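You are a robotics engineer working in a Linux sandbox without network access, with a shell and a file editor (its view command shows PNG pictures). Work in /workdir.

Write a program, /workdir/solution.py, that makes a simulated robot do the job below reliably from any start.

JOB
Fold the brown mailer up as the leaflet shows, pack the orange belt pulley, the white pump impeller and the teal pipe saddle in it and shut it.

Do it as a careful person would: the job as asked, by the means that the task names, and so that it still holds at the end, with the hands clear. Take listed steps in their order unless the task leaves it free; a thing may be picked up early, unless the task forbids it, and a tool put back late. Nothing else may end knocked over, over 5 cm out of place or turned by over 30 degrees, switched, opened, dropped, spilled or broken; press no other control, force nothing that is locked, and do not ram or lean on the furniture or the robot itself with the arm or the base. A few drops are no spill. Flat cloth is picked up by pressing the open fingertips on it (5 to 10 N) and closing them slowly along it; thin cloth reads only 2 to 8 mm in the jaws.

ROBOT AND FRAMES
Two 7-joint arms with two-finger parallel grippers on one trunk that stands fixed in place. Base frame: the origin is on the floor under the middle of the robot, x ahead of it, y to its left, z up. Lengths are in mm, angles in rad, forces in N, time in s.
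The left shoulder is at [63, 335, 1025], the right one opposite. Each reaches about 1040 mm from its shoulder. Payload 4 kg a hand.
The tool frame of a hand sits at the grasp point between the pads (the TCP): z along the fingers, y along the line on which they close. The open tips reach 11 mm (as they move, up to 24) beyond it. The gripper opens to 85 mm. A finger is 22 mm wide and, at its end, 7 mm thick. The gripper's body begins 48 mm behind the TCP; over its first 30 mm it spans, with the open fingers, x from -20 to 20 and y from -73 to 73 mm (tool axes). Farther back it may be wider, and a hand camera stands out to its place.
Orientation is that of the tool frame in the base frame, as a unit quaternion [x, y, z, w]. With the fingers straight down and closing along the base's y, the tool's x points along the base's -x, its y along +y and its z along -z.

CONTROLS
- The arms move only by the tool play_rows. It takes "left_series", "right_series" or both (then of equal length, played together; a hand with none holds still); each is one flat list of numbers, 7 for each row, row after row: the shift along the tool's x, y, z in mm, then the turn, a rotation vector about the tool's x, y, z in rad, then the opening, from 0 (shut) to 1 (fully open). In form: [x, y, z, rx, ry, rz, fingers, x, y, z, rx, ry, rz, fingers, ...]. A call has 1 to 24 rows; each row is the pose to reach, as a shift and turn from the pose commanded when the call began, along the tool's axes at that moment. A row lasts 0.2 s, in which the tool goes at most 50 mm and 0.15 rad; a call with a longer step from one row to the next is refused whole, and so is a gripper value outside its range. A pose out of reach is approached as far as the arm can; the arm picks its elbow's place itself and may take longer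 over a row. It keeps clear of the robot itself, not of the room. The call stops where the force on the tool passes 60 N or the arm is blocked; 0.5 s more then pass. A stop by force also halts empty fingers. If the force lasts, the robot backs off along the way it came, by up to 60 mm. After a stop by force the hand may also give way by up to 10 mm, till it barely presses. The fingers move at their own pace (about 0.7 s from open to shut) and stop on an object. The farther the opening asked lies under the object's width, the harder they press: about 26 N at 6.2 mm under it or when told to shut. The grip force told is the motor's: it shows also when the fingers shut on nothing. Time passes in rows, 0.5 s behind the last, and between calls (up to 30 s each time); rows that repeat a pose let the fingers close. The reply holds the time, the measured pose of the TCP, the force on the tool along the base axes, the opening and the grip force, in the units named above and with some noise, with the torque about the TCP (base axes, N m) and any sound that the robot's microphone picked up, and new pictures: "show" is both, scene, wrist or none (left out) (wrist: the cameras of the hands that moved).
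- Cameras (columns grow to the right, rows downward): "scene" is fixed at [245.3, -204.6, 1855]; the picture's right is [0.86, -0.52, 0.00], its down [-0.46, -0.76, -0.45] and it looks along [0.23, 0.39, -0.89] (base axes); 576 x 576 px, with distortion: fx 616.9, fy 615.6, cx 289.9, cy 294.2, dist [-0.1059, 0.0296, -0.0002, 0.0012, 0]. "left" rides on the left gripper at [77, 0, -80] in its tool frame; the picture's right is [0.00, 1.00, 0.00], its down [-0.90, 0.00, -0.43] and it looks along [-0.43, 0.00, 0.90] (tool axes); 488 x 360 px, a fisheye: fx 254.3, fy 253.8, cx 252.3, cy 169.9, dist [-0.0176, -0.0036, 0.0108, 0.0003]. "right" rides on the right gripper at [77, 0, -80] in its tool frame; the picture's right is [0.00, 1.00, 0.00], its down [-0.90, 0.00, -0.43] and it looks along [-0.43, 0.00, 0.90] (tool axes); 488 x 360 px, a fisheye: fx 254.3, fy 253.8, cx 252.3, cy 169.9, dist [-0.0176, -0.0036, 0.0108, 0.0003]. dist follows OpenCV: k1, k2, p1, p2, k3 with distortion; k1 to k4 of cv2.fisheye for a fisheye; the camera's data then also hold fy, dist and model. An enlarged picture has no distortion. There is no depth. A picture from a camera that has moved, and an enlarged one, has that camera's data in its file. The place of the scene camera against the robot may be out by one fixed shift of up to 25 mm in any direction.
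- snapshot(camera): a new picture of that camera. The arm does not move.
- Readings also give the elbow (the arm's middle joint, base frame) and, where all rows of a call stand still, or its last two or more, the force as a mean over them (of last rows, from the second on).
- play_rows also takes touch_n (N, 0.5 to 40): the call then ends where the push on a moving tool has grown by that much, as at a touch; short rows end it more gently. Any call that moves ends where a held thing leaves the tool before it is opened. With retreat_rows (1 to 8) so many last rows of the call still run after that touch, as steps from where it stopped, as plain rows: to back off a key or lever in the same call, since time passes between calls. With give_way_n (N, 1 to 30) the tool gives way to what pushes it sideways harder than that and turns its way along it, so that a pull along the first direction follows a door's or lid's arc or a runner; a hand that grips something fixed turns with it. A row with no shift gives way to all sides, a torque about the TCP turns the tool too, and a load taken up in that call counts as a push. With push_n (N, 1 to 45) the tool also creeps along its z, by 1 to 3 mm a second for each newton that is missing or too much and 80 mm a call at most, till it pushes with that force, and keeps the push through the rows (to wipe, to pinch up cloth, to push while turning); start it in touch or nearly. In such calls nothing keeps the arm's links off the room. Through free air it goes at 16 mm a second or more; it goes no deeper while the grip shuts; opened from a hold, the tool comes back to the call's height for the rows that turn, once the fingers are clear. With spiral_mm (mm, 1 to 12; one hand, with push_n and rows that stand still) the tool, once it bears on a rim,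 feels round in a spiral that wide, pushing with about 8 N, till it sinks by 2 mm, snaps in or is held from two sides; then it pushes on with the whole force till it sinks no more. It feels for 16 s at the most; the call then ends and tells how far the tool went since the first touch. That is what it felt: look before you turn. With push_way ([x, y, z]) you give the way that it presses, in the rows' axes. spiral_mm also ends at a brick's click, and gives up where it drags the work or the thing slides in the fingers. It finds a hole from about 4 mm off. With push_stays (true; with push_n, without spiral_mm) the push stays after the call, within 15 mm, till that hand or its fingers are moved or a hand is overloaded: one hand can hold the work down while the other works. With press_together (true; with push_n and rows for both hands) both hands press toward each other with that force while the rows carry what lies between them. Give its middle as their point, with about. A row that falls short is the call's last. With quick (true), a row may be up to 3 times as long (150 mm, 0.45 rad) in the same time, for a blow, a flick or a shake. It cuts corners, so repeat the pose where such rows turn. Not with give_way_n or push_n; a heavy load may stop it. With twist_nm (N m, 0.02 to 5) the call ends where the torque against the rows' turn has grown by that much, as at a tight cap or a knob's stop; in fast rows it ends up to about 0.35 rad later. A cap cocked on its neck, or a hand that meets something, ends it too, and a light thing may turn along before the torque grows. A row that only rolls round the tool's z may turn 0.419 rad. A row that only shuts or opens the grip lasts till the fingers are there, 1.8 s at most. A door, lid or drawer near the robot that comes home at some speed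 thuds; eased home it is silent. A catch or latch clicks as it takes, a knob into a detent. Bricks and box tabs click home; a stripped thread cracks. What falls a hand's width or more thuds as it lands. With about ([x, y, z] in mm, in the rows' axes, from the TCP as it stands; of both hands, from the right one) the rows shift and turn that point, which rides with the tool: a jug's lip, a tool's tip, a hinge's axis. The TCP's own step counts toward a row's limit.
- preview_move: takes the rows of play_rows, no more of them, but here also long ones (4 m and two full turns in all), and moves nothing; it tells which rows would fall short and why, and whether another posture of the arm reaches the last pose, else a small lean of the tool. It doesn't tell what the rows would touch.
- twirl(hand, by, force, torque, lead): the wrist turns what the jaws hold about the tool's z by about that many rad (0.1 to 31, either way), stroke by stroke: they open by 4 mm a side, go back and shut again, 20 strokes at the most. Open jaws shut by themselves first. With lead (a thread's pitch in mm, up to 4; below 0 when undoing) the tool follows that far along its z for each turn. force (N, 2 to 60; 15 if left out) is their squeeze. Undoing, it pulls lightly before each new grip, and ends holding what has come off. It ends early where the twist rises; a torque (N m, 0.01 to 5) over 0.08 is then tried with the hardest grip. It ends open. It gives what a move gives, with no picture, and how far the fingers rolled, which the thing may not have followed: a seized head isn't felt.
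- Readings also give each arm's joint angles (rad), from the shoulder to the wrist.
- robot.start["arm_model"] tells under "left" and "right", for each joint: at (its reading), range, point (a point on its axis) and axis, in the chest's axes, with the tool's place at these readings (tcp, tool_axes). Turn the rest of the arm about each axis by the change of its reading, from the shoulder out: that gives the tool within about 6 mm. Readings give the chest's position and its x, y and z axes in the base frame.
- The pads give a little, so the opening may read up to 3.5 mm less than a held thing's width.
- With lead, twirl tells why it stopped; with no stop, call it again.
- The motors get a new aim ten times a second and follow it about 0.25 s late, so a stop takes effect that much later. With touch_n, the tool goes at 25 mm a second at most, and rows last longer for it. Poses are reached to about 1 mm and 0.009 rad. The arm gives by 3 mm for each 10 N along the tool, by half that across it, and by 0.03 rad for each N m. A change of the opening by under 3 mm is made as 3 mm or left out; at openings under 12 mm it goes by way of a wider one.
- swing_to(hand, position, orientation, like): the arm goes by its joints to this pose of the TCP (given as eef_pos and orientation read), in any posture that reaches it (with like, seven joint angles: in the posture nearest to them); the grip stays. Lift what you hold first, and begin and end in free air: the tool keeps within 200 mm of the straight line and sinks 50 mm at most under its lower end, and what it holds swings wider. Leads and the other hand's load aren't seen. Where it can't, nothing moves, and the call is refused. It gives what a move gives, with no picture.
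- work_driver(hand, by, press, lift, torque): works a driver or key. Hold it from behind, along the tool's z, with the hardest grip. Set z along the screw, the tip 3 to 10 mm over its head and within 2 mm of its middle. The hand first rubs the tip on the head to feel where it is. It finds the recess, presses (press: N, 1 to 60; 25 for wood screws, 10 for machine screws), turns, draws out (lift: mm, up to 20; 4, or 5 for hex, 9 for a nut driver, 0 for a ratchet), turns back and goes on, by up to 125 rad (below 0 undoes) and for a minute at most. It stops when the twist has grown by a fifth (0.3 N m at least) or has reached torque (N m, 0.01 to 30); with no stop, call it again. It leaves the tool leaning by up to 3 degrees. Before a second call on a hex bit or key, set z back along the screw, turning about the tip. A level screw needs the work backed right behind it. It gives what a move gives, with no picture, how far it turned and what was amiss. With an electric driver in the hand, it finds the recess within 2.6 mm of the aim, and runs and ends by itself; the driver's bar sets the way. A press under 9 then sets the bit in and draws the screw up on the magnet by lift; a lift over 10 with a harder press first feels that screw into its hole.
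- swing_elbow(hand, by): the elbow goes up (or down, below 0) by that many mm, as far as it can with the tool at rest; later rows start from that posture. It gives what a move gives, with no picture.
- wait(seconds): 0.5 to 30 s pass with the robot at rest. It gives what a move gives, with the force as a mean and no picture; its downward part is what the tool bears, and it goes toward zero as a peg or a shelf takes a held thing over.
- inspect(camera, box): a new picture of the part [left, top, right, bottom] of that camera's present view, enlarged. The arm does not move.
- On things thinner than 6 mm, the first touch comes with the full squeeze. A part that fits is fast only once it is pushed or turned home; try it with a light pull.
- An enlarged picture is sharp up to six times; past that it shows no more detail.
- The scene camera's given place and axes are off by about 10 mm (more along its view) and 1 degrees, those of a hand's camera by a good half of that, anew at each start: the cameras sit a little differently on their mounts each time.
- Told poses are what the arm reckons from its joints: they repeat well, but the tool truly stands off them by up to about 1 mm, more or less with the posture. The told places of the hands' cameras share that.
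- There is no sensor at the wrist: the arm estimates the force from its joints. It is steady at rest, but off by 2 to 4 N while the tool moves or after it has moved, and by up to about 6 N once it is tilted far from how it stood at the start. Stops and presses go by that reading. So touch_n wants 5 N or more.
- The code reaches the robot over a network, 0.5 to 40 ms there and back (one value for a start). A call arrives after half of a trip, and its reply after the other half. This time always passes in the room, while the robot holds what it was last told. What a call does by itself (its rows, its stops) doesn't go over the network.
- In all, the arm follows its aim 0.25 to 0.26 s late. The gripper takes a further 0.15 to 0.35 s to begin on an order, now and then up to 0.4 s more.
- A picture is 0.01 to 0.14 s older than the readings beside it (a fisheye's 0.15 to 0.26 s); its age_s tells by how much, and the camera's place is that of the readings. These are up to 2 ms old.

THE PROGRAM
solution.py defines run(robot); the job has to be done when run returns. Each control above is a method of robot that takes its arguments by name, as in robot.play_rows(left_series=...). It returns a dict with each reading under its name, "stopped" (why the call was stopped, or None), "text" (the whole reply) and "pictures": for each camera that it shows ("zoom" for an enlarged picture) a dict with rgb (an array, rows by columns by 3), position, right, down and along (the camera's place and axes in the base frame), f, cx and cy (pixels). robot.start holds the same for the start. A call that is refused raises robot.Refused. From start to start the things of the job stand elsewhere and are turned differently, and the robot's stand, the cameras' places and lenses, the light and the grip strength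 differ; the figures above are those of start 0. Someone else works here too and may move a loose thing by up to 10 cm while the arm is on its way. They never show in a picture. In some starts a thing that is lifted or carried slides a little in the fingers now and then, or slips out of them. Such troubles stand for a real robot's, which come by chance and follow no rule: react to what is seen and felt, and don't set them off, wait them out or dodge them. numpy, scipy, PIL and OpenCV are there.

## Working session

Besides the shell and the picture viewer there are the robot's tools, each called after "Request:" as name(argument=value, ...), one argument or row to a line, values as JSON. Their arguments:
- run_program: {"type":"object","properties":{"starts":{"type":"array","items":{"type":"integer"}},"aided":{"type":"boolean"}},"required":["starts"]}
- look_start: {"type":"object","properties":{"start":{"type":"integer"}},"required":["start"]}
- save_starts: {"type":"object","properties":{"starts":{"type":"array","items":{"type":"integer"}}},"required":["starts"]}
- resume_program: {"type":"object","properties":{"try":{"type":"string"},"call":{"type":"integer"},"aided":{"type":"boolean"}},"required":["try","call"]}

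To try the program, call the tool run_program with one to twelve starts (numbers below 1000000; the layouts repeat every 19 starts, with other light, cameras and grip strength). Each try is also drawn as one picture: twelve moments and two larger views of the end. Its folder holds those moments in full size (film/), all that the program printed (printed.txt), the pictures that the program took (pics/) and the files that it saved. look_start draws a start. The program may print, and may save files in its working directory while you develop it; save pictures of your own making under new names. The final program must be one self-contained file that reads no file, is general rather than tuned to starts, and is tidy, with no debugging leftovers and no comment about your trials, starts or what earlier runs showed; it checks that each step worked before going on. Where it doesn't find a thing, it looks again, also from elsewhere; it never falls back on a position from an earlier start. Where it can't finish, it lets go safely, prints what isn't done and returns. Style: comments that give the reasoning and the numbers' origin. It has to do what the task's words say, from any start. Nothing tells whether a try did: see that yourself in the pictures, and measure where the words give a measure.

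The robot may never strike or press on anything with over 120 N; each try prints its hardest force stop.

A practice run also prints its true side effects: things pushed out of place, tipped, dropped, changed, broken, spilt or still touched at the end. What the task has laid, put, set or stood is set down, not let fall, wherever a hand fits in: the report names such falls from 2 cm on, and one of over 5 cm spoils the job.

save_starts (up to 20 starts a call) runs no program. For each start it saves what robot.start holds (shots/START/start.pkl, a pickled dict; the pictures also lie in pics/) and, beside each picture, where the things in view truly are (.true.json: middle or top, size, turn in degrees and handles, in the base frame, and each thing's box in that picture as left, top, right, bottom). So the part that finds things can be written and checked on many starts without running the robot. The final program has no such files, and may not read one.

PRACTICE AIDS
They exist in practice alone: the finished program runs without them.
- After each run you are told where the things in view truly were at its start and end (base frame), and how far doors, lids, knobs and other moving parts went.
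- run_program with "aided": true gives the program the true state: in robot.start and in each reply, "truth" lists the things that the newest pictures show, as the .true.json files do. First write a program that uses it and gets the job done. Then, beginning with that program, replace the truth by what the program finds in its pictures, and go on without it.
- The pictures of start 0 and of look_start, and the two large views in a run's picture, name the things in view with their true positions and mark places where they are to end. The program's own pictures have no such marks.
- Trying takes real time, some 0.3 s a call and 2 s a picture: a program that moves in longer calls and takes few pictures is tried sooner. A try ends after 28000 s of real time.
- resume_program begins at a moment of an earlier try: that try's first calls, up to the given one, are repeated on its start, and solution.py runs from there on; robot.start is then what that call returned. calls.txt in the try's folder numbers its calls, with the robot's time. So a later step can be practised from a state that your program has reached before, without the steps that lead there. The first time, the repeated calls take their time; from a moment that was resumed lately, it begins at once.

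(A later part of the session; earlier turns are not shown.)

```bash
cd /workdir && cat src/g_walls.py src/h_sides.py
```

```text
    # ---- the front wall
    # Flat card gives no hold, so the blank is slid until its front wall stands 24 mm over the
    # table's edge, where a finger gets under it.

    @staticmethod
    def cage(box, spots, wider=0.0, z=-1.5):
        """Shut fingertips in two cut-outs of the blank. They have to bear on the table, or the
        card would slip under them."""
        poses = {}
        for hand, (u, v) in spots.items():
            aside = np.sign(v) * wider * (abs(v) < 100)
            poses[hand] = box.pose((SIDE[hand] * (u + wider), v + aside, z))
        return poses

    def plan_drag(self):
        """The cut-outs and the way to the edge that leave most room to the blank and the arms. The
        notches hold it best; the corners beside the ears are nearer, but leave 4 degrees of play."""
        notch, front, rear = (123.5, 124.5), (143.6, -65.5), (143.6, 65.5)
        plans = []
        for y in range(100, 320, 20):
            goal = self.square_at(self.edge + LID_V - 24, y)
            later = self.want({"right": [self.front_grip(goal)], "left": [self.floor_hold(goal)]})
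            for bulge in ((0, 0), (0, 40), (0, 80), (0, -40), (-30, 0), (30, 0), (-30, 60), (30, 60)):
                way = [self.box.between(goal, k).moved(np.array([*bulge, 0]) * np.sin(np.pi * k))
                       for k in np.linspace(0, 1, 11)]
                drawback = later + self.crowding(way[1:]) + 0.03 * (abs(y - 170) + np.hypot(*bulge))
                for rank, spots in enumerate(({"right": notch, "left": notch}, {"right": front, "left": rear})):
                    cages = [self.cage(box, spots, 12, z) for box in way[::2] for z in (0, 170)]
                    off_table = max(self.edge + 15 - pose.tip[0] for cage in cages for pose in cage.values())
                    want = self.want({hand: [cage[hand] for cage in cages] for hand in SIDE})
                    plans.append((drawback + want + 2 * max(off_table, 0) + 14 * rank, spots, way))
        return min(plans, key=lambda plan: plan[0])[1:]

    def bring_to_edge(self):
        hands = self.hands
        spots, way = self.plan_drag()
        for hand in SIDE:
            self.ready(hand, *[self.cage(box, spots)[hand] for box in way[::5]])
        for _ in range(5):
            hands.go({hand: [pose] for hand, pose in self.cage(self.box, spots, 12, 170).items()}, step=45)
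            planned = self.box
            self.look(*SIDE)
            overhang = self.edge - self.box.at(38, -LID_V, 0)[0]
            if 16 < overhang < min(45, self.edge - 180) and abs(self.box.yaw - SQUARE) < 5:
                return
            spots, way = self.plan_drag()
            if np.linalg.norm(self.box.origin - planned.origin) > 15:
                continue                 # it has been moved: look again from the new place
            hands.go({hand: [pose.back(170), pose.back(15)]
                      for hand, pose in self.cage(self.box, spots, 12).items()}, step=45)
            cages = [self.cage(self.box, spots, 12)] + [self.cage(box, spots) for box in way]
            cages.append(self.cage(way[-1], spots, 8, 0))
            hands.go({hand: [cage[hand] for cage in cages] for hand in SIDE}, step=9)
            self.box = way[-1]
        raise Trouble("the blank was not brought to the table's edge")

    @staticmethod
    def along_front(box, angle, aslant):
        """Axes of a hand whose jaws fit a front wall at this angle. It slants to the right in
        the wall's plane, and its camera is on the left."""
        return turn(box.axes[:, 0] * (90 - angle) * DEG) @ box.attitude(aslant, 0, 180)

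    def front_grip(self, box):
        return Pose(box.bent({"front": FIRST_GRIP}).on("front", 38, 32 - LID_V),
                    self.along_front(box, FIRST_GRIP, 19))

    @staticmethod
    def floor_hold(box):
        return box.pose((-30, 10, CARD), 8, 135)

    def raise_front_wall(self):
        """The left hand presses the floor down; the right lifts the wall on one finger and takes it."""
        hands, box = self.hands, self.box
        axes, hold = self.front_grip(box).axes, self.floor_hold(box)
        across = box.bent({"front": FIRST_GRIP}).frame("front")[0][:, 2]

        def under(angle):
            deep, gap = (np.interp(angle, [0, FIRST_GRIP], ends) for ends in ([13, 32], [74, 16]))
            rim = box.bent({"front": angle}).on("front", 38, -LID_V, -CARD / 2)
            return Pose(rim + np.cross(across, box.axes[:, 0]) * deep + across * gap / 2, axes, gap)

        later = self.place_for_back_wall()
        self.ready("right", under(0), *[self.walked(later, self.front_grip(later), *angles)
                                        for angles in ((0, FIRST_GRIP), (70, 92), WALK, (0, 90))])
        hands.move("left", hold.back(60), hold.back(8))
        hands.move("left", hold.moved(-6 * UP), step=5)
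        start = under(0).moved(-7 * across)
        hands.move("right", start.back(40).raised(box.origin[2] + 110), start.back(40), step=45)
        hands.move("right", start, *map(under, span(0, FIRST_GRIP, 6)), step=8)
        hands.move("right", self.front_grip(box), step=3)
        hands.jaws("right", 0)
        hands.move("left", hold.back(30), box.pose((-150, 60, 170), 25, 170))
        if not 1.5 < hands.width("right") < 7:
            raise Trouble("the front wall is not in the jaws")
        self.box = box.bent({"front": FIRST_GRIP})
        self.look("left", creases=["front"])

    # ---- the back wall

    def carry(self, hand, goal):
        """Slide the mailer over the table by the wall that the hand holds."""
        grip = self.hands.aim[hand]
        self.hands.move(hand, *[grip.riding(self.box, self.box.between(goal, k)) for k in (0.5, 1)], step=12)
        self.box = goal

    @staticmethod
    def walked(box, grip, floor, wall):
        """The grip on the front wall, with the floor turned up about the back crease and the
        wall at an angle to the table."""
        axis = -box.axes[:, 0]
        grip = grip.hinged(box.at(0, -FLOOR_V, CARD / 2), axis, wall - floor - FIRST_GRIP)
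        return grip.hinged(box.at(0, FLOOR_V, CARD / 2), axis, floor)

    @staticmethod
    def tuck_hold(box):
        return box.pose((-35, 240, CARD), 25, 170)

    def find_place(self, places, poses, points=RIM):
        """The best of some places (x, y, drawback) to slide the mailer to, for the poses that the
        hands will need there."""
        def drawback(place):
            goal = self.square_at(*place[:2])
            way = [self.box.between(goal, k) for k in (0.25, 0.5, 0.75, 1)]
            return place[2] + self.crowding(way, points) + self.want(poses(goal))

        return self.square_at(*min(places, key=drawback)[:2])

    def place_for_back_wall(self):
        """Near enough for the right arm, but with the back crease still on the table."""
        def poses(box):
            grip = self.front_grip(box)
            return {"right": [grip, self.walked(box, grip, *WALK)], "left": [self.tuck_hold(box)]}

        nearest = max(300, self.edge - 35)
        return self.find_place([(nearest + x, self.box.origin[1] + y, 0.02 * abs(x - 30) + 0.03 * abs(y))
                                for x in range(0, 100, 15) for y in range(-100, 101, 20)], poses)

    def fold_back_wall(self):
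        """No finger gets under the back wall, so it is held down and the floor is turned over
        it. A crease keeps 0.55 of its bend, and at 140 degrees the ears meet the sides."""
        hands, (top, slant) = self.hands, WALK
        self.carry("right", self.place_for_back_wall())
        box, grip, hold = self.box, hands.aim["right"], self.tuck_hold(self.box)
        hands.move("left", hold.back(100), hold.back(10))
        hands.move("left", hold.moved(-7 * UP), step=5)
        hands.move("right", *[self.walked(box, grip, a, np.interp(a, [0, top], [FIRST_GRIP, slant]))
                              for a in span(0, top, 6)], step=10)
        st('walk')
        hands.wait(5)
        hands.move("right", *[self.walked(box, grip, a, slant) for a in span(top, 86, 6)], step=10)
        st('back')
        hands.move("left", hold.back(30), hold.back(30).moved(box.axes @ [-200, 0, 100]))
        hands.move("right", *[self.walked(box, grip, a, np.interp(a, [0, 86], [91, slant]))
                              for a in span(86, 0, 6)], step=10)
        self.box = box.bent({"front": 90, "back": 70})

    # ---- the ears and the sides
    # One hand holds the front wall upright, and the mailer with it; the other folds at its own side.

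    def make_room_for_sides(self):
        swept = np.vstack([RIM[np.abs(RIM[:, 1]) < 55],
                           [(s * u, v, 0) for s in (1, -1) for u, v in ((270, 15), (270, -15), (100, 170))]])

        def poses(box):
            ends = {hand: [box.pose((s * 60, 0, 25), 12, -90), box.pose((s * 262, 0, 12), 55, mirrored(hand, 0))]
                    for hand, s in SIDE.items()}
            ends["right"].append(self.lowered(box, self.upright_grip(box, "right"))[-1])
            return ends

        self.carry("right", self.find_place(
            [(x, y, 0.1 * abs(x - 450) + 0.03 * abs(y - 160))
             for x in range(405, 500, 15) for y in range(60, 340, 10)], poses, swept))

    @staticmethod
    def behind_back_wall(box, hand, angle):
        """The finger comes in from the side, under the lid, and moves to the middle as the wall
        goes over, where its push does not twist the mailer."""
        u, height, lean, toward = (np.interp(angle, [92, 135], ends)
                                   for ends in ([66, 10], [50, 61], [55, 30], [22, 70]))
        return box.bent({"back": angle}).behind(
            "back", SIDE[hand] * u, FLOOR_V + height, box.attitude(lean, mirrored(hand, toward), 90))

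    @staticmethod
    def lowered(box, grip):
        """The way of a hand that takes the upright front wall down to 50 degrees."""
        return [grip.hinged(box.at(0, -FLOOR_V, CARD / 2), box.axes[:, 0], a) for a in span(0, 40, 8)]

    def overbend_back_wall(self):
        """To stand upright later, the wall has to go past 150 degrees once. That bends its ears
        back and takes about 25 N, for which the arm gives by 15 degrees."""
        hands = self.hands

        def pushed(first, last):
            return [self.behind_back_wall(self.box, "left", a) for a in span(first, last, 8)]

        self.peek("left", 90, pushed(50, 170) + pushed(170, 60), ["back"])
        lowered = self.lowered(self.box, hands.aim["right"])
        start = pushed(self.box.angles["back"] - 14, 90)[0]
        hands.go({"right": lowered, "left": [start.moved(self.box.axes @ [-90, 20, 0])]})
        hands.move("left", start, step=25)
        hands.move("left", *pushed(self.box.angles["back"] - 14, 170), step=8)
        hands.wait(6)
        st('overbent')
        # The ears now stand back, so the hand leaves behind them.
        hands.move("left", *pushed(170, 70), step=8)
        st('released')
        behind = hands.aim["left"].moved(self.box.axes @ [0, 30, -15])
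        hands.go({"right": lowered[::-1], "left": [behind, behind.moved(self.box.axes @ [-110, 0, 0])]}, step=25)
        self.box = self.box.bent({"back": 76, "lid": -6, "left back ear": -18, "right back ear": -18})

    @staticmethod
    def upright_grip(box, hand):
        """Slanted outward, to leave the middle to the other hand. Both cameras are on the left,
        far from the wrists' stops."""
        u, aslant = (32, 28) if hand == "right" else (-49, 27)
        return box.pose((u, -FLOOR_V, 41), aslant, mirrored(hand, 0), 180)

    def hand_over(self, hand):
        """The front wall would spring back, so the other hand lets go only when this one holds."""
        hands, other = self.hands, OTHER[hand]
        grip = self.upright_grip(self.box, hand).jaws(32)
        self.ready(hand, grip)
        hands.move(hand, grip.back(110), step=45)
        hands.move(hand, grip, step=15)
        hands.jaws(hand, 0)
        if not 1.5 < hands.width(hand) < 7:
            raise Trouble("the front wall is not in the jaws")
        self.let_go(other)

    def let_go(self, hand, gap=30):
        self.hands.jaws(hand, gap, loose=True)
        self.hands.move(hand, self.hands.aim[hand].back(110), loose=True)
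        self.retire(hand)

    def fold_ears(self, hand):
        """Each ear is pushed round to 160 degrees and springs back to about 92."""
        hands, s = self.hands, SIDE[hand]
        walls = {f"{hand} front ear": -FLOOR_V - 14, f"{hand} back ear": FLOOR_V + 14}

        def pushing(name, angle):
            return self.box.bent({name: angle}).behind(
                name, s * (EAR_U + 38), walls[name], self.box.attitude(55, mirrored(hand, 0), 90))

        self.peek(hand, 90, [pushing(name, a) for name in walls for a in (-20, 160, 65)],
                  ["back", "lid", f"{hand} back ear"])
        st('peek '+err(self))
        aside = self.box.axes @ [s * 48, 0, 15]
        for name in walls:
            first = self.box.angles[name] - 20
            hands.move(hand, pushing(name, first).moved(aside), step=40)
            hands.move(hand, *[pushing(name, a) for a in span(first, 160, 10)], step=10)
            st(name)
            hands.wait(4)
            hands.move(hand, *[pushing(name, a) for a in span(160, 65, 10)], pushing(name, 65).moved(aside), step=10)
            self.box = self.box.bent({name: 91})

    def nudge_back_wall(self, hand):
        """Friction holds a crease anywhere within 7 degrees of its rest. The back wall is set to the
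        upper end, or its ear would prop up the side wall's top."""
        hands, aside = self.hands, self.box.axes @ [SIDE[hand] * 90, 10, 0]
        way = [self.behind_back_wall(self.box, hand, a) for a in span(60, 92, 8)]
        hands.move(hand, way[0].moved(aside), way[0], step=25)
        hands.move(hand, *way, step=6)
        st('nudged')
        hands.wait(2)
        hands.move(hand, *way[:1:-1], step=4)
        hands.move(hand, way[2].moved(aside), step=25)
        self.box = self.box.bent({"back": 86})

    def side_axes(self, hand, lean):
        """Leaning outward, or else 12 degrees to the front to clear the lid."""
        forward = turn(self.box.axes[:, 0] * np.interp(lean, [0, 55], [12, 0]) * DEG)
        return forward @ self.box.attitude(lean, mirrored(hand, 0), -90)

    def finger(self, hand, u, z, lean, gap=0.0):
        """The pose with the outer finger's end at (u, z), halfway along the hand's side."""
        inward = self.box.axes @ [-SIDE[hand] * np.cos(lean * DEG), 0, np.sin(lean * DEG)]
        return Pose(self.box.at(SIDE[hand] * u, 0, z) + inward * gap / 2, self.side_axes(hand, lean), gap)

    def curl_side(self, hand):
        """An open finger would be folded in by the stiff new creases, so the shut tip breaks them first."""
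        hands, s, holder = self.hands, SIDE[hand], OTHER[hand]
        outer, top, inner = (f"{hand} {name}" for name in ("outer", "top", "inner"))

        def finger(*place):
            return self.finger(hand, *place)

        def curling(a, b, c, r, lean):
            return self.box.bent({outer: a, top: b, inner: c}).behind(
                inner, s * (INNER_U + r), 0, self.side_axes(hand, lean))

        self.peek(hand, -90, [finger(262, 12, 55), finger(47, 109, 55), finger(45, 40, 15), finger(47, 109, 55),
                              finger(150, 50, 55), finger(70, 76, 50), finger(62, 40, 0), finger(84, 14, 0)],
                  ["back", "lid"])
        st('peek '+err(self))
        box, grip = self.box, hands.aim[holder]

        def rolled(angle):
            return grip.hinged(box.at(-s * FLOOR_U, 0, CARD / 2), -s * box.axes[:, 1], angle)

        # The holder rolls the mailer a little, so that a finger gets under the side.
        hands.go({hand: [finger(262, 90, 45), finger(262, 12, 55)], holder: [grip, rolled(12)]}, step=35)
        st('rolled')
        hands.move(hand, finger(212, 12, 55), step=15)
        hands.go({hand: [finger(210, 35, 55), curling(20, 12, 10, 50, 55)], holder: [rolled(6), grip]}, step=8)
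        curl = [(35, 15, 12, 49, 55), (50, 19, 15, 48, 55), (70, 24, 19, 46, 55), (90, 30, 24, 45, 55),
                (90, 50, 40, 44, 40), (90, 65, 52, 44, 25), (90, 80, 62, 44, 15)]
        hands.move(hand, *[curling(*stage) for stage in curl], step=11)
        st('curled')
        hands.wait(3)
        hands.move(hand, *[curling(*stage) for stage in (curl[-2], curl[-3], (75, 40, 35, 44, 55))], step=17)

    def lock_side(self, hand):
        """Roll the side over the ears and send its tab home. True if it clicked."""
        hands, s, clicks = self.hands, SIDE[hand], self.hands.clicks

        def finger(*place):
            return self.finger(hand, *place)

        def raising(angle, r, gap, lean):
            point = self.box.bent({f"{hand} outer": angle}).on(f"{hand} outer", s * (FLOOR_U + r), 0, -2.7)
            u, _, z = (point - self.box.origin) @ self.box.axes
            return finger(s * u, z, lean, gap)

        hands.move(hand, finger(130, 125, 55), finger(185, 125, 55), raising(28, 120, 64, 55), step=17)
        # The outer finger stands the wall up; the inner one comes down on the flap and draws it in.
        hands.move(hand, *[raising(*stage) for stage in (
            (30, 80, 70, 55), (35, 52, 70, 55), (50, 50, 70, 55), (65, 50, 70, 55), (75, 48, 70, 50),
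            (85, 48, 70, 50), (91, 48, 70, 50), (91, 44, 64, 25), (91, 38, 56, 0))], step=8, loose=True)
        st('l0')
        # The tab rubs over the floor on its way to the slot, and jams unless pushed from close by.
        hands.move(hand, *[finger(91, z, 0, gap) for gap, z in (
            (50, 33), (44, 27), (44, 23), (37, 18), (31, 14), (31, 13), (26, 13), (22, 13), (18, 13), (14, 13))],
            step=6, loose=True)
        for _ in range(4):
            hands.move(hand, finger(90, 14, 0, 14), loose=True)
            hands.move(hand, *[finger(90, 14, 0, 10).jaws(0)] * 6, loose=True)
            st('shut')
            if hands.width(hand) < 12:
                break
            hands.jaws(hand, hands.width(hand) + 4, loose=True)
        hands.jaws(hand, 30, loose=True)
        hands.move(hand, hands.aim[hand].back(90), loose=True)
        above = Pose(self.box.at(s * 84, -5, 100), self.side_axes(hand, 0))
        hands.move(hand, above, above, above, above.moved(-22 * UP), loose=True)
        hands.move(hand, *[above.moved(-38 * UP)] * 2, step=3, loose=True)
        st('pressed')
        hands.move(hand, above.moved(30 * UP), loose=True)
        return hands.clicks > clicks

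    def fold_side(self, hand):
        self.curl_side(hand)
        if not any(self.lock_side(hand) for _ in range(3)):
            raise Trouble(f"the {hand} side wall's tab did not click")
        self.box = self.box.bent({f"{hand} outer": 90, f"{hand} top": 93, f"{hand} inner": 87, "back": 89})

    @staticmethod
    def side_grip(box, hand):
        """Leaning forward, clear of the lid's wing."""
        return box.pose((SIDE[hand] * 85, -15, 46), 25, -90, -90)

    def hold_side(self, hand):
        hands, grip = self.hands, self.side_grip(self.box, hand).jaws(34)
        hands.move(hand, grip.back(90))
        hands.move(hand, grip, step=15)
        hands.jaws(hand, 0)
        if not 7 < hands.width(hand) < 14:
            raise Trouble("the side wall is not in the jaws")
```

```bash
cd /workdir && cat src/i_pack.py src/j_lid.py dev/drv.py dev/z.py dev/aid.py dev/pk.py
```

```text
    # ---- packing
    # The knuckles are wider than the room beside a part, so the hand leans toward the mailer's
    # middle for the two discs. All stays clear of where the wings and the tuck come down.

    PLACES = {"orange belt pulley": (38, 15, 24, 208),        # u, v, the hand's lean and its heading
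              "white pump impeller": (-38, 15, 24, -28),
              "teal pipe saddle": (0, -22, 0, 0)}

    def make_room_for_packing(self):
        def poses(box):
            return {"right": [self.side_grip(box, "right"), self.over(box),
                              box.pose((38, 15, 15), 24, 208, -90).back(95)],
                    "left": [self.side_grip(box, "left")]}

        self.hands.move("left", self.hands.aim["left"].back(60))
        self.retire("left")
        ground = RIM[(np.abs(RIM[:, 0]) < 140) & (np.abs(RIM[:, 1]) < 55)]
        self.carry("right", self.find_place(
            [(x, y, 0.1 * abs(x - 475) + 0.1 * abs(y - 150))
             for x in range(430, 520, 10) for y in range(60, 260, 10)], poses, ground))
        self.let_go("right")

    @staticmethod
    def over(box):
        """From here the camera looks down into the open mailer."""
        return box.pose((0, 5, 150), 5, -90, -90, OPEN)

    def lying_at(self, x, y):
        """The middle of a part that lies in the tray, whose floor is 4 mm thick."""
        return np.array([x, y, self.box.origin[2] + 4 + PART_HEIGHT / 2])

    def grasp(self, name, middle, facing):
        """The grip that leaves most room to the arm and keeps off the mailer. The saddle is taken
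        by the ends of its feet, which are on its broader side."""
        length, width = PARTS[name]
        tip = middle - 2 * UP + heading(facing) * 5 * (length > width)
        cameras = (facing, facing + 180) if length > width else range(0, 360, 30)

        def drawback(camera, lean):
            pose = Pose(tip, attitude(lean, camera, camera), length + 20)
            room = min(self.box.clearance(hand_balls(p)) for p in (pose, self.near_view(pose)))
            return (self.want({"right": [pose, self.near_view(pose)]}) + max(25 - room, 0)
                    + 0.3 * abs(lean) + 0.03 * abs(camera % 360 - 150))

        camera, lean = min(((camera, lean) for camera in cameras for lean in (0, 12, -12, 24, -24)),
                           key=lambda choice: drawback(*choice))
        return Pose(tip, attitude(lean, camera, camera), length + 20)

    @staticmethod
    def near_view(grip):
        return grip.moved(grip.axes @ [-40, 0, -90]).jaws(OPEN)

    def sightings(self, name, near):
        """Look round the table from high up, first about near, and tell where the part seems to be."""
        for x, y in (near[:2], (480, -190), (480, -420), (640, -150), (340, -150), (450, 60), near[:2]):
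            spot = self.lying_at(x, y)
            home = unit((self.hands.chains["right"].points[1] - spot) * [1, 1, 0])
            views = [gaze(spot + UP * 400 + home * nearer, spot, 90) for nearer in range(40, 300, 20)]
            self.hands.move("right", self.hands.aim["right"].raised(spot[2] + 280), step=45, roughly=True)
            self.hands.swing("right", next((v for v in views if self.slack("right", v) > 30), views[-1]))
            part = find_part(self.photo("right"), name, spot, 300)
            if part:
                yield part

    def aim_at(self, name, near):
        """Bring the hand over a part, looking again until it lies where it was last seen."""
        hands = self.hands
        for part in self.sightings(name, near):
            grip = self.grasp(name, *part)
            view = self.near_view(grip)
            hands.swing("right", view.raised(self.box.origin[2] + 290), view, grip, self.over(self.box))
            for _ in range(4):
                hands.move("right", self.near_view(grip), step=40, roughly=True)
                before, part = part[0], find_part(self.photo("right"), name, part[0], 130)
                if not part:
                    break
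                grip = self.grasp(name, *part)
                st('near %s %s'%(part[0]-SPY.T[name]['centre'],round((part[1]-SPY.T[name]['yaw'])%360)))
                if np.linalg.norm(part[0] - before) < 10:
                    return grip, part[0]
        raise Trouble(f"the {name} was not found")

    def holds(self, name):
        return abs(self.hands.width("right") - PARTS[name][0] + 1) < 4

    def pick(self, name, grip):
        hands = self.hands
        hands.move("right", grip.back(30), step=30, roughly=True)
        if not hands.move("right", grip, step=5, touch_n=10, roughly=True):
            hands.jaws("right", PARTS[name][0] - 10)
        st('gripped')
        if not self.holds(name):
            raise Trouble(f"the {name} is not in the jaws")
        self.carrying = True
        hands.move("right", hands.aim["right"].moved(35 * UP), step=12)

    def put(self, name, grip, middle):
        """Carry the part low as far as it can be, and set it down on the mailer's floor."""
        hands, (u, v, lean, toward), gap = self.hands, self.PLACES[name], self.hands.aim["right"].gap
        start, over = hands.aim["right"], self.over(self.box).jaws(gap)
        beside = (start.tip - self.box.origin) @ self.box.axes[:, 0]
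        if beside > 150:                 # round the lid's wing, or else over it
            way = [start.moved(self.box.axes[:, 0] * max(0, 250 - beside)), self.box.pose((250, 0, 45), 0, 0, -90, gap)]
            way.append(way[-1].moved(75 * UP))
        else:
            way = [pose.raised(self.box.origin[2] + 270) for pose in (start, over)]
        hands.move("right", *way, over, step=30)
        self.look("right")
        axes = self.box.attitude(lean, toward, -90)
        tilt = np.arccos(min(1, (axes @ grip.axes.T)[2, 2]))
        height = CARD + 1 + PARTS[name][1] / 2 * np.sin(tilt) + PART_HEIGHT / 2 * np.cos(tilt)
        place = Pose(self.box.at(u, v, 0), axes, gap)
        place.tip[2] += height + (axes @ grip.axes.T @ (grip.tip - middle))[2]
        hands.move("right", place.back(95), place.back(70), step=20)
        hands.move("right", place, step=5, touch_n=10)
        st('down '+err(self))
        if not self.holds(name) or hands.measured("right").tip[2] > place.tip[2] + 14:
            raise Trouble(f"the {name} did not come down on the mailer's floor")
        hands.jaws("right", PARTS[name][0] + 8)
        self.carrying = False
        hands.move("right", hands.aim["right"].back(95), self.over(self.box), step=15)

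    def pack(self, name):
        near = self.lying_at(480, -190)
        grip, middle = self.aim_at(name, near)
        self.pick(name, grip)
        self.put(name, grip, middle)
        part = find_part(self.photo("right"), name, self.box.at(0, 0, CARD + PART_HEIGHT / 2), 70)
        m=SPY.mailer(); st('in box %s true %s'%(part and ((part[0]-self.box.origin)@self.box.axes), (SPY.T[name]['centre']-m.origin)@m.axes))

    # ---- the lid

    def take_side(self, hand):
        self.peek(hand, -90, [self.side_grip(self.box, hand)])
        self.hold_side(hand)

    def bend_tuck(self):
        """Pushed, the lid would yield before the tuck's new crease. So the right hand takes the tuck
        from the side and turns it; it keeps 68 degrees of 125."""
        hands = self.hands

        def pinching(angle, gap=0, u=54):
            box = self.box.bent({"tuck": angle})
            along, out, face = box.frame("tuck")[0].T
            return Pose(box.on("tuck", u, TUCK_V + 38), np.array([-out, face, -along]).T, gap)

        self.peek("right", 90, [pinching(0, 30, 190), pinching(0), pinching(125), pinching(68, 24, 190)],
                  ["lid", "tuck"])
        st('peek '+err(self))
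        first = self.box.angles["tuck"]
        hands.move("right", pinching(first, 36, 200), step=40)
        hands.move("right", pinching(first, 36, 110), pinching(first, 36), step=20)
        hands.jaws("right", 0)
        if not 1.5 < hands.width("right") < 7:
            raise Trouble("the tuck is not in the jaws")
        hands.move("right", *map(pinching, span(first, 125, 7)), step=10, loose=True)
        st('bent')
        hands.wait(4)
        hands.move("right", *map(pinching, span(125, 68, 7)), step=10, loose=True)
        hands.jaws("right", 24, loose=True)
        hands.move("right", pinching(68, 24, 200), step=25, loose=True)
        self.box = self.box.bent({"tuck": 68})

    def fold_wing(self, hand):
        """A wing is pushed round to 153 degrees and springs back to 90. The lid gives a little
        with the push, first forward and then back."""
        hands, s, name = self.hands, SIDE[hand], f"{hand} wing"

        def pushing(angle):
            toward, lid = (np.interp(angle, [0, 30, 90, 160], values)
                           for values in ([10, 7, 0, -10], [0, 8, 0, -4]))
            return self.box.bent({name: angle, "lid": self.box.angles["lid"] + lid}).behind(
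                name, s * (WING_U + 42), LID_V + 33, self.box.attitude(65, mirrored(hand, toward), 90))

        self.peek(hand, 90, [pushing(-25), pushing(153), pushing(65)], ["lid", "tuck"])
        st('peek '+err(self))
        aside = self.box.axes @ [s * 80, 0, 25]
        hands.move(hand, pushing(-25).moved(aside), step=40)
        hands.move(hand, *map(pushing, span(-25, 153, 10)), step=10)
        st('pushed')
        hands.wait(6)
        hands.move(hand, *map(pushing, span(153, 65, 10)), pushing(65).moved(aside), step=10)
        self.box = self.box.bent({name: 90})

    def press_left_wall(self):
        """A grip would be in the wing's way, so the left hand holds the mailer down by the outer
        edge of its wall, with about 30 N."""
        def hold():
            return self.box.pose((-95, 0, WALL), 18, 180, 180)

        self.peek("left", 180, [hold()])
        self.hands.move("left", hold().moved(self.box.axes @ [-60, 0, 60]), hold().moved(8 * UP), step=25)
        self.hands.move("left", hold().moved(-14 * UP), step=5)

    def shut_lid(self):
        """The open jaws straddle the corner of lid and tuck and keep the tuck turned in till it
        is behind the front wall. Then the shut tips press the lid home."""
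        hands = self.hands

        def tilted(tilt, tuck=90):
            return self.box.bent({"lid": tilt + 90 - self.box.angles["back"], "tuck": tuck})

        def straddling(tilt, tuck, r, lean, wider=0):
            box, axes = tilted(tilt, tuck), self.box.attitude(lean, -90, 0)
            front, face = box.on("tuck", 12, TUCK_V + r, -CARD / 2), box.frame("lid")[0][:, 2]
            gap = (front - box.on("lid", 0, TUCK_V, -CARD / 2)) @ face / (axes[:, 1] @ face)
            return Pose(front - axes[:, 1] * gap / 2, axes, gap + wider)

        def pressing(tilt, behind, gap=0):
            rear = tilted(tilt).on("lid", 12, TUCK_V - behind, -CARD / 2)
            return Pose(rear - self.box.axes[:, 1] * gap / 2, self.box.attitude(0, 0, 0), gap)

        closing = [(20, 112, 42, 0), (30, 112, 42, 5), (40, 113, 42, 12), (50, 113, 42, 20), (56, 113, 41, 23),
                   (62, 112, 36, 23), (68, 108, 29, 20), (74, 103, 21, 16), (80, 98, 12, 8)]
        self.peek("right", 0, [straddling(*stage) for stage in closing[::4]], ["lid", "tuck"])
        st('peek '+err(self))
        tilt, tuck = self.box.angles["lid"] + self.box.angles["back"] - 90, self.box.angles["tuck"]
        first = straddling(tilt, tuck, 45, 0, 12)
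        hands.move("right", first.moved(self.box.axes @ [150, 0, 50]), first.moved(30 * UP), step=40)
        hands.move("right", first, straddling(tilt + 3, 95, 44, 0, 10), straddling(tilt + 5, 112, 42, 0), step=8, loose=True)
        st('straddled')
        hands.move("right", *[straddling(*stage) for stage in closing[:6]], step=8, loose=True)
        st('62')
        hands.move("right", *[straddling(*stage) for stage in closing[6:]], step=8, loose=True)
        hands.move("right", *[pressing(tilt, 40, 56) for tilt in (85, 94)], step=4, loose=True)
        hands.wait(8)
        st('pressed')
        hands.move("right", pressing(90, 40, 56).moved(20 * UP), step=8, loose=True)
        hands.go({hand: [hands.aim[hand].moved(30 * UP), hands.aim[hand].moved(30 * UP).back(90)] for hand in SIDE},
                 loose=True)
        self.box = tilted(91, 89)

# ---- dev driver
import time,traceback,glob,os
PICS=[]
_photo=Job.photo
def photo(self,hand):
    p=_photo(self,hand); PICS.append(dict(shot=p.shot,hand=hand,balls=self.hands.balls(),n=SPY.n,truth={k:v for k,v in SPY.T.items()},seen=set(SPY.seen),mount=self.cameras[hand].mount.copy(),box=self.box and (self.box.origin,self.box.yaw,self.box.angles))); return p
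Job.photo=photo
_postures=Chain.postures
def postures(self,poses):
    J=_postures(self,poses); m=self.margin(J[0],poses)
    if m<0.12: log('   #%d margin %.2f %s'%(SPY.n,m,[f.name for f in traceback.extract_stack()[-5:-2]]))
    return J
Chain.postures=postures
ALL=['survey','bring_to_edge','raise_front_wall','fold_back_wall','make_room_for_sides','overbend_back_wall',('fold_ears','left'),('hand_over','left'),('fold_ears','right'),('nudge_back_wall','right'),('fold_side','right'),('hold_side','right'),('let_go','left'),('fold_side','left'),'make_room_for_packing']+[('pack',n) for n in PARTS]+[('retire','right'),('take_side','left'),'bend_tuck',('fold_wing','right'),('take_side','right'),('let_go','left'),('fold_wing','left'),'press_left_wall',('let_go','right'),'shut_lid']
def st(tag):
    if 'brown mailer' in SPY.T: SPY.st(tag)
    else: log('#%d'%SPY.n,tag)
def err(job):
    if 'brown mailer' not in SPY.T or job.box is None: return ''
    m=SPY.mailer(); b=job.box
    return 'err %s %.1f %s'%((m.axes.T@(b.origin-m.origin)).round(1).tolist(),b.yaw-m.yaw,{n:round(b.angles[n]-m.angles[n]) for n in CREASES if abs(b.angles[n]-m.angles[n])>2.5 and n in SPY.seen})
def plain(x):
    if type(x).__name__ in('Pose','Mailer','Camera','Room'): return ('@'+type(x).__name__,{k:plain(v) for k,v in x.__dict__.items()})
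    if isinstance(x,dict): return {k:plain(v) for k,v in x.items()}
    if isinstance(x,list): return [plain(v) for v in x]
    return x
def unplain(x):
    if isinstance(x,tuple) and len(x)==2 and isinstance(x[0],str) and x[0][:1]=='@':
        c=globals()[x[0][1:]]; o=c.__new__(c); o.__dict__.update({k:unplain(v) for k,v in x[1].items()}); return o
    if isinstance(x,dict): return {k:unplain(v) for k,v in x.items()}
    if isinstance(x,list): return [unplain(v) for v in x]
    return x
def drive(robot,stages,resume=None):
    global SPY,JOB
    SPY=Spy(robot); JOB=job=Job(SPY)
    if resume:
        S=unplain(pickle.load(open(glob.glob('/workdir/runs/%s*/state_%d.pkl'%resume)[0],'rb'))); SPY.n=resume[1]; SPY.T={**S.pop('T'),**SPY.T}; job.hands.aim=S.pop('aim'); job.__dict__.update(S)
    try:
        for s in stages:
            s=s if isinstance(s,tuple) else (s,)
            t=time.time(); getattr(job,s[0])(*s[1:]); st('== '+' '.join(map(str,s))+' %.0fs '%(time.time()-t)+err(job))
            pickle.dump(plain({**{k:v for k,v in job.__dict__.items() if k!='hands'},'aim':job.hands.aim,'T':SPY.T}),open('state_%d.pkl'%SPY.n,'wb'))
    except Exception as e:
        st('FAILED'); log(''.join(traceback.format_exc().splitlines(True)[-9:]) if not isinstance(e,Trouble) else repr(e)+' '+' '.join(f.name+':%d'%f.lineno for f in traceback.extract_tb(e.__traceback__)))
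    pickle.dump(PICS,open('pics.pkl','wb'))

def LOOK(job,pictures,box,wide,farther):
    o=[]
    for p in pictures:
        v=Silhouette(p,box,2,40); d=v.drawn(box.corners())>0.5; c=v.card>0.5
        o.append('%.2f/%.2f/%d'%(agreement(p,box),(d&c&v.known).sum()/max(1,((d|c)&v.known).sum()),100*(d&v.known).sum()/d.sum()))
    old=job.box; job.box=box; e=err(job).split('{')[0]; job.box=old
    print('#%d'%SPY.n,[f.name for f in traceback.extract_stack()[-4:-2]],wide,farther,o,e,file=open('looks.txt','a'))

# ---- dev: truth and logging
import pickle
np.set_printoptions(precision=1, suppress=True, linewidth=200)
LOG=open('log.txt','w')
def log(*a): print(*a,file=LOG,flush=True)
def short_name(n):
    n=n.replace('brown mailer ','')
    return {'front wall':'front','back wall':'back','tuck flap':'tuck'}.get(n,n.replace('lid wing','wing').replace('outer wall','outer').replace('wall top','top').replace('inner wall','inner'))
class Spy:
    def __init__(s,robot,n0=0):
        s.r=robot; s.Refused=robot.Refused; s.start=dict(robot.start); s.T={}; s.seen=set(); s.n=n0; s.last=robot.start; s.minhh=1e9; s.minq=(9,''); s.minel=1e9
        if 'arm_model' not in s.start: s.start.update(MODEL)
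        s.note(s.start)
    def note(s,r):
        if r.get('truth'): s.seen=set()
        for t in r.get('truth') or []: s.T[short_name(t['name'])]=t; s.seen.add(short_name(t['name']))
        if 'left_eef_pos' in r:
            s.last=r; P=[]
            for h in SIDE:
                ax=Rotation.from_quat(r[h+'_orientation']).as_matrix(); g=min(85,r[h+'_grip_width'])
                P.append(Pose(r[h+'_eef_pos']+ax[:,2]*finger_reach(g),ax,g))
                q=np.array(r[h+'_joint angles']); lim=np.array(MODEL['arm_model'][h]['range'])
                mg=np.minimum(q-lim[:,0],lim[:,1]-q); s.minq=min(s.minq,(mg.min(),h[0]+str(mg.argmin()+1))); s.minel=min(s.minel,r[h+'_elbow'][2])
            s.P=P; s.minhh=min(s.minhh,hh_dist(*P))
            ex=[x for x in r['text'].split('\n') if not x.startswith(('clock','left_','right_','chest','left joints','right joints')) and 'as much as was asked' not in x]
            if ex: log('   #%d'%s.n,' '.join(ex)[:230])
        return r
    def __getattr__(s,name):
        def f(**k):
            s.n+=1
            return s.note(getattr(s.r,name)(**k))
        return f
    def mailer(s):
        T=s.T; m=T['brown mailer']; A={n:T[n]['now'] for n in CREASES if n in T}
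        return Mailer([m['centre'][0],m['centre'][1],740.],m['yaw'],A)
    def st(s,tag,ref=None):
        m=s.mailer(); t=s.T['brown mailer']; ref=ref or m
        ab=lambda n:''.join(w[0] for w in n.split()) if ' ' in n else n
        a=' '.join('%s%s%.0f'%(ab(n),'=' if n in s.seen else '~',v) for n,v in m.angles.items() if abs(v)>1.5)
        hs=' '.join('%s%s d%s f%s g%.0f'%(h[0].upper(),(m.axes.T@(P.tip-m.origin)).round(0).astype(int).tolist(),(m.axes.T@(P.tcp-JOB.hands.aim[h].tcp)).round(0).astype(int).tolist(),(m.axes.T@s.last[h+'_force']).round(0).astype(int).tolist(),s.last[h+'_grip_width']) for h,P in zip(SIDE,s.P)).replace(', ',',')
        log('#%d'%s.n,tag,'|',a,'|',[int(x) for x in t['centre']],int(t['yaw']),t['tilt'],'|',hs,'| hh%.0f q%.2f%s el%.0f sw%d,%d'%(s.minhh,*s.minq,s.minel,*[swivel_of(Chain(s.start,h),s.last[h+'_joint angles']) for h in SIDE]))
        s.minhh=1e9; s.minq=(9,''); s.minel=1e9
exec(open('dev/load.py').read())
def robot_balls(now):
    B=[]
    for h in SIDE:
        ax=Rotation.from_quat(now[h+'_orientation']).as_matrix(); g=min(85,now[h+'_grip_width'])
        P=Pose(now[h+'_eef_pos']+ax[:,2]*finger_reach(g),ax,g); B.append(hand_balls(P))
        B.append(np.c_[np.linspace(P.back(334).tip,now[h+'_elbow'],6),[70]*6])
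    return np.vstack(B)
def overlay(pic,m=None):
    im=(255*(pic.shot['rgb'][...,::-1]/255.)**0.8).astype(np.uint8).copy(); im[pic.clear<0.5,2]=np.minimum(255,im[pic.clear<0.5,2]+60.)
    if m is not None:
        pos,ax=pic.place()
        for n in PANELS:
            o=m.outline(n,1.5); o=np.vstack([np.linspace(a,b,6) for a,b in zip(o,np.roll(o,-1,0))])
            cv2.polylines(im,[np.int32(np.c_[pic.pixels((o-pos)@ax)]*16)],True,(0,255,0),1,cv2.LINE_AA,4)
    return im
def sheet(ims,cols,name='pics/v.png',k=1):
    ims=list(ims); h=max(i.shape[0] for i in ims); w=max(i.shape[1] for i in ims); ims=[cv2.copyMakeBorder(i,0,h-i.shape[0],0,w-i.shape[1],0) for i in ims]
    while len(ims)%cols: ims.append(ims[0]*0)
    o=np.vstack([np.hstack(ims[i:i+cols]) for i in range(0,len(ims),cols)]); cv2.imwrite(name,cv2.resize(o,None,fx=k,fy=k,interpolation=cv2.INTER_AREA))
def pictures(run):
    D=pickle.load(open(glob.glob(f'runs/{run}*/pics.pkl')[0],'rb')); cams={h:Camera() for h in SIDE}
    P=[Picture(d['shot'],cams[d['hand']],d['balls']) for d in D]
    for p,d in zip(P,D): p.d=d; cams[d['hand']].mount=d['mount']
    return P,cams
src=open('dev/drv.py').read(); exec(src[src.index('def plain'):src.index('def drive')])
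def state(run,n=None):
    fs=sorted(glob.glob(f'runs/{run}*/state_{n or "*"}.pkl'),key=lambda f:int(f.split('_')[-1][:-4])); return unplain(pickle.load(open(fs[-1],'rb')))
```

```bash
cd /workdir && sed -E 's/ d\[[-0-9,]*\]//g' runs/075_start59/log.txt | cut -c1-330 | head -40; cat runs/075_start59/looks.txt; echo; sed -E 's/ d\[[-0-9,]*\]//g' runs/075_start45/log.txt | cut -c1-330 | head -30; ls runs/075_start59 runs/075_start59/film
```

```text
#41 == survey 53s err [0.4, 0.1, -0.1] 0.1 {} |  | [477, 189, 741] -72 0 | R[359,-124,283] f[0,1,0] g85 L[0,0,147] f[1,-1,-1] g0 | hh224 q0.50r7 el1292 sw23,24
#71 == bring_to_edge 29s err [0.3, 0.9, -0.1] -0.1 {} |  | [465, 167, 742] -88 0 | R[147,115,169] f[-1,0,0] g0 L[-126,123,168] f[1,-3,-1] g0 | hh134 q0.48r6 el1189 sw30,29
#83 == raise_front_wall 17s err [1.0, -0.7, -0.1] -0.3 {'front': -4} | front=63 | [472, 161, 743] -87 1 | R[29,-70,39] f[-2,0,5] g3 L[-155,57,169] f[1,-2,-1] g0 | hh62 q0.45r4 el1301 sw3,42
#88 walk | front=-16 back=134 | [416, 159, 779] -91 135 | R[28,56,111] f[3,0,6] g3 L[-42,156,4] f[-2,-3,16] g0 | hh64 q0.39r4 el1170 sw55,41
#90 back | front=33 back=84 | [375, 160, 794] -91 84 | R[29,14,142] f[-3,3,-1] g3 L[-41,197,3] f[-2,-3,16] g0 | hh64 q0.60r6 el1171 sw52,41
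#93 == fold_back_wall 38s err [0.1, 46.0, -0.1] 0.0 {'front': 77, 'back': -63, 'lid': -3} | front=13 back=133 lid=3 | [283, 160, 689] -90 79 | R[29,-10,41] f[-2,-1,1] g3 L[-249,288,130] f[2,-2,0] g0 | hh226 q0.60r4 el1226 sw24,45
#94 == make_room_for_sides 4s err [0.0, 137.0, -0.1] 0.0 {'front': 141, 'back': -70, 'lid': -78, 'tuck': 7, 'right back ear': 8} | front=-51 back=140 lid=78 tuck=-7 rbe=-8 ro=-2 | [313, 160, 722] -90 158 | R[28,62,41] f[2,-23,7] g8 L[-249,258,130] f[2,-2,0] g0 | hh265 q0.71l6 el1257 sw37,45
#103 FAILED | front=-52 back=138 lid=80 tuck=-6 rbe=-6 ro=-3 | [313, 160, 726] -90 160 | R[28,64,43] f[2,-21,9] g9 L[-218,147,287] f[2,-1,-1] g0 | hh139 q0.43l6 el1280 sw36,41
Trouble('the mailer does not look as it should') drive:1614 overbend_back_wall:1049 peek:757 look:787
#52 ['drive', 'bring_to_edge'] False 0 ['0.98/0.98/70', '0.99/0.98/85'] err [1.1, 0.8, -0.1] 0.2 
#59 ['drive', 'bring_to_edge'] False 0 ['0.98/0.98/66', '0.98/0.98/82'] err [0.9, 0.5, -0.1] 0.1 
#64 ['drive', 'bring_to_edge'] False 0 ['1.00/0.98/81', '0.99/0.97/84'] err [0.4, 0.9, -0.1] 0.2 
#71 ['drive', 'bring_to_edge'] False 0 ['1.00/0.98/82', '0.98/0.97/84'] err [0.3, 0.9, -0.1] -0.1 
#83 ['drive', 'raise_front_wall'] False 0 ['0.97/0.97/77'] err [1.0, -0.7, -0.1] -0.3 
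#100 ['overbend_back_wall', 'peek'] False 0 ['0.05/0.10/90'] err [65.2, 108.9, -0.1] 3.4 
#100 ['overbend_back_wall', 'peek'] True 0 ['0.67/0.71/47'] err [1.9, 8.6, -0.1] 3.1 
#103 ['overbend_back_wall', 'peek'] False 90 ['0.12/0.19/85'] err [83.7, 106.1, -0.1] 10.6 
#103 ['overbend_back_wall', 'peek'] True 90 ['0.46/0.68/63'] err [6.2, 19.2, -0.1] 5.0 

#41 == survey 52s err [0.0, -0.7, -0.2] -0.4 {} |  | [454, 176, 741] -84 0 | R[374,-45,290] f[-2,-3,-1] g85 L[0,-1,150] f[0,0,0] g0 | hh216 q0.47r6 el1296 sw23,26
#59 == bring_to_edge 15s err [0.2, 0.3, -0.2] 0.1 {} |  | [458, 169, 742] -90 0 | R[143,123,171] f[-1,0,2] g0 L[-126,125,170] f[0,0,-1] g0 | hh129 q0.49r6 el1191 sw35,30
#71 == raise_front_wall 17s err [1.1, -1.5, -0.2] -0.6 {'front': -4} | front=61 | [467, 166, 742] -88 0 | R[32,-73,39] f[-3,0,6] g4 L[-151,57,169] f[0,0,0] g0 | hh63 q0.46r4 el1302 sw16,43
#76 walk | front=-16 back=134 | [414, 163, 778] -92 135 | R[32,58,112] f[6,0,7] g3 L[-45,155,4] f[-4,-1,15] g0 | hh67 q0.40r4 el1157 sw62,42
#78 back | front=33 back=84 | [373, 165, 793] -92 84 | R[32,14,142] f[-4,2,2] g3 L[-44,196,4] f[-3,-1,15] g0 | hh67 q0.59r6 el1157 sw59,42
#81 == fold_back_wall 36s err [-0.7, 49.0, -0.2] 1.0 {'front': 78, 'back': -62, 'lid': -3} | front=12 back=132 lid=3 | [279, 165, 688] -91 79 | R[33,-9,40] f[-2,0,1] g3 L[-253,287,130] f[-1,0,0] g0 | hh229 q0.60r4 el1208 sw30,45
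#82 == make_room_for_sides 3s err [2.0, 140.0, -0.2] 0.0 {'front': 141, 'back': -69, 'lid': -79, 'tuck': 7, 'right back ear': 7} | front=-51 back=139 lid=79 tuck=-7 rbe=-7 | [310, 162, 727] -90 164 | R[33,71,41] f[-3,-17,7] g11 L[-250,260,130] f[-1,0,0] g0 | hh268 q0.71l6 el1255 sw42,46
#91 FAILED | front=-51 back=138 lid=80 tuck=-7 rbe=-5 | [311, 162, 729] -90 165 | R[33,72,42] f[-3,-15,8] g12 L[-216,149,286] f[2,1,0] g0 | hh142 q0.43l6 el1267 sw42,42
Trouble('the mailer does not look as it should') drive:1614 overbend_back_wall:1049 peek:757 look:787
runs/075_start59:
calls.txt
film
film.png
log.txt
looks.txt
pics
pics.pkl
printed.txt
solution.py
state_41.pkl
state_71.pkl
state_83.pkl
state_93.pkl
state_94.pkl

runs/075_start59/film:
00_0s.png
01_19s.png
02_39s.png
03_56s.png
04_66s.png
05_96s.png
06_109s.png
07_130s.png
08_150s.png
09_168s.png
10_204s.png
11_222s.png
```

```bash
cd /workdir && cat runs/07[3-5]*/looks.txt | python3 -c "
import sys,re,collections
D=collections.defaultdict(list)
for l in sys.stdin:
    m=re.match(r'#(\d+) (\[.*?\]) (\w+) (\d+) (\[.*?\]) err (\[.*?\]) (\S+)',l)
    if not m: continue
    k=tuple(eval(m[2])); v=[[float(x) for x in s.split('/')] for s in eval(m[5])]; e=eval(m[6]); 
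    D[k].append((min(x[0] for x in v),min(x[1] for x in v),min(x[2] for x in v),max(abs(e[0]),abs(e[1])),abs(float(m[7]))))
import numpy as np
for k,v in D.items():
    v=np.array(v); g=v[v[:,3]<4]; print(k,len(v),'good min',g[:,:3].min(0),'max err',g[:,3:].max(0)); 
    for b in v[v[:,3]>=4]: print('     bad',b)
"; sed -E 's/ d\[[-0-9,]*\]//g' runs/075_start57/log.txt | grep -E "bent|pushed|peek|straddled|== (bend|fold_wing|shut|fold_ears|overbend)" | sed -E 's/\| R.*//' | cut -c1-260
```

```text
('drive', 'bring_to_edge') 16 good min [ 0.96  0.97 66.  ] max err [1.2 0.5]
('drive', 'raise_front_wall') 6 good min [ 0.97  0.97 73.  ] max err [1.5 0.6]
('overbend_back_wall', 'peek') 12 good min [ 0.98  0.98 95.  ] max err [2.2 0.7]
     bad [5.000e-02 9.000e-02 9.100e+01 1.193e+02 3.800e+00]
     bad [ 0.48  0.7  51.   16.    4.  ]
     bad [  0.15   0.19  86.   114.5   11.  ]
     bad [ 0.42  0.73 66.   25.6   6.1 ]
     bad [5.000e-02 1.000e-01 9.000e+01 1.089e+02 3.400e+00]
     bad [ 0.67  0.71 47.    8.6   3.1 ]
     bad [  0.12   0.19  85.   106.1   10.6 ]
     bad [ 0.46  0.68 63.   19.2   5.  ]
('fold_ears', 'peek') 8 good min [ 0.99  0.97 94.  ] max err [2.4 1.1]
('curl_side', 'peek') 8 good min [ 0.93  0.97 86.  ] max err [2.1 0.6]
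('pack', 'put') 12 good min [ 0.91  0.92 29.  ] max err [1.  0.5]
('take_side', 'peek') 8 good min [ 0.87  0.88 83.  ] max err [3.6 1.1]
('bend_tuck', 'peek') 4 good min [ 1.    0.88 87.  ] max err [0.8 0.6]
('fold_wing', 'peek') 8 good min [ 1.    0.92 85.  ] max err [1.4 0.7]
('press_left_wall', 'peek') 4 good min [ 0.99  0.95 83.  ] max err [3.  1.9]
('shut_lid', 'peek') 4 good min [ 1.    0.94 87.  ] max err [1.2 1.5]
#94 overbent | front=52 back=154 lid=-30 tuck=-2 rbe=-48 lbe=-48 | [435, 232, 741] -89 0 
#96 == overbend_back_wall 39s err [0.4, 1.2, -0.2] 0.6 {'back': -10, 'lid': 6, 'right back ear': 5, 'left back ear': 5} | front=90 back=86 lid=-12 tuck~-2 rbe=-23 lbe=-23 | [445, 229, 742] -91 0 
#102 peek err [0.0, 2.0, -0.2] -0.2 {'lid': -3, 'right back ear': 5} | front=90 back=86 lid=-12 tuck~-2 rbe=-23 lbe~-23 | [445, 229, 742] -90 0 
#112 == fold_ears left 45s err [0.0, 2.0, -0.2] -0.2 {'back': 10, 'right back ear': 5, 'left front ear': 4} | front=90 back=78 lid~-11 tuck~-2 rbe=-23 lfe=87 lbe=92 | [445, 229, 741] -90 0 
#127 peek err [1.1, 0.7, -0.2] -0.8 {'left front ear': 4} | front=90 back=82 lid=-11 tuck~-2 rbe~-23 lfe=87 lbe=92 | [448, 228, 742] -90 0 
#137 == fold_ears right 34s err [1.1, 0.7, -0.2] -0.8 {'left front ear': 4} | front=90 back~75 lid~-11 tuck~-2 rfe=89 rbe=90 lfe=87 lbe=92 | [448, 228, 742] -90 0 
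#148 peek err [-0.4, -2.1, -0.2] -0.3 {'back': -3, 'lid': 4, 'left front ear': 4} | front=90 back=87 lid=-11 tuck~-2 rfe=89 rbe~90 lfe=87 lbe=92 | [448, 228, 741] -90 0 
#179 peek err [0.6, -0.0, -0.2] -0.3 {'back': -3, 'lid': 4, 'left front ear': 4} | front=89 back=89 lid=-11 tuck~-2 rfe=90 rbe=89 ro=90 rt=94 ri=86 lfe=87 lbe~92 | [447, 230, 742] -90 0 
#290 peek err [0.2, -0.3, -0.2] -0.6 {} | front=89 back=89 lid=-11 rfe~90 rbe~89 ro~90 rt~93 ri=86 lfe=90 lbe=90 lo=90 lt=94 li=86 | [480, 120, 742] -90 0 
#294 bent | front=90 back~89 lid=-10 tuck=124 rfe~90 rbe~89 rw=-11 ro~90 rt=93 ri~86 lfe=90 lbe=90 lo=90 lt=94 li=86 | [480, 121, 742] -90 0 
#298 == bend_tuck 28s err [0.2, -0.3, -0.2] -0.6 {} | front=90 back=90 lid=-11 tuck=68 rfe~90 rbe~89 ro~90 rt~93 ri~86 lfe=90 lbe=90 lo=90 lt=94 li=86 | [480, 120, 742] -90 0 
#304 peek err [0.6, -0.4, -0.2] 0.2 {} | front=90 back=90 lid=-11 tuck=68 rfe~90 rbe~89 ro~90 rt~93 ri~86 lfe=90 lbe=90 lo=90 lt=94 li=86 | [480, 120, 742] -90 0 
#307 pushed | front~90 back~90 lid=-14 tuck~68 rfe~90 rbe=90 rw=151 ro=90 rt=93 ri=87 lfe=90 lbe=90 lo=90 lt=94 li=86 | [480, 121, 742] -90 0 
#309 == fold_wing right 24s err [0.6, -0.4, -0.2] 0.2 {'lid': 4} | front=90 back=90 lid=-13 tuck~68 rfe~90 rbe~90 rw=88 ro~90 rt=93 ri~87 lfe=90 lbe=90 lo=90 lt=94 li=86 | [480, 120, 742] -90 0 
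#327 peek err [1.3, 1.4, -0.2] 0.5 {'tuck': -4} | front=90 back=90 lid=-13 tuck=68 rfe=90 rbe=90 rw=88 ro=90 rt=93 ri=88 lfe~90 lbe~90 lo~90 lt~93 li~86 | [481, 121, 741] -91 0 
#330 pushed | front~90 back~90 lid=-14 tuck~68 rfe=90 rbe=90 rw=88 ro=90 rt=93 ri=88 lfe~90 lbe=90 lw=153 lo~90 lt=93 li=86 | [482, 120, 742] -91 0 
#332 == fold_wing left 36s err [1.3, 1.4, -0.2] 0.5 {} | front=90 back=89 lid=-13 tuck~68 rfe=90 rbe=90 rw=88 ro=90 rt=93 ri=88 lfe~90 lbe~90 lw=89 lo~90 lt=93 li~86 | [481, 121, 742] -91 0 
#349 peek err [-0.5, -1.2, -0.2] -1.4 {'tuck': -11} | front=90 back=90 lid=-13 tuck=68 rfe~89 rbe~89 rw=88 ro~90 rt~92 ri~87 lfe=90 lbe=90 lw=89 lo=90 lt=93 li=86 | [482, 120, 741] -91 0 
#351 straddled | front=90 back=90 lid=-7 tuck=111 rfe~89 rbe~89 rw=88 ro~90 rt~92 ri~87 lfe=90 lbe=90 lw=89 lo=90 lt=93 li=86 | [482, 120, 741] -91 0 
#357 == shut_lid 35s err [-0.5, -1.2, -0.2] -1.4 {} | front=89 back~90 lid=92 tuck=88 rfe~89 rbe~89 rw=89 ro~90 rt=91 ri~87 lfe=89 lbe=90 lw=89 lo=90 lt=93 li=86 | [482, 120, 741] -91 0 
```

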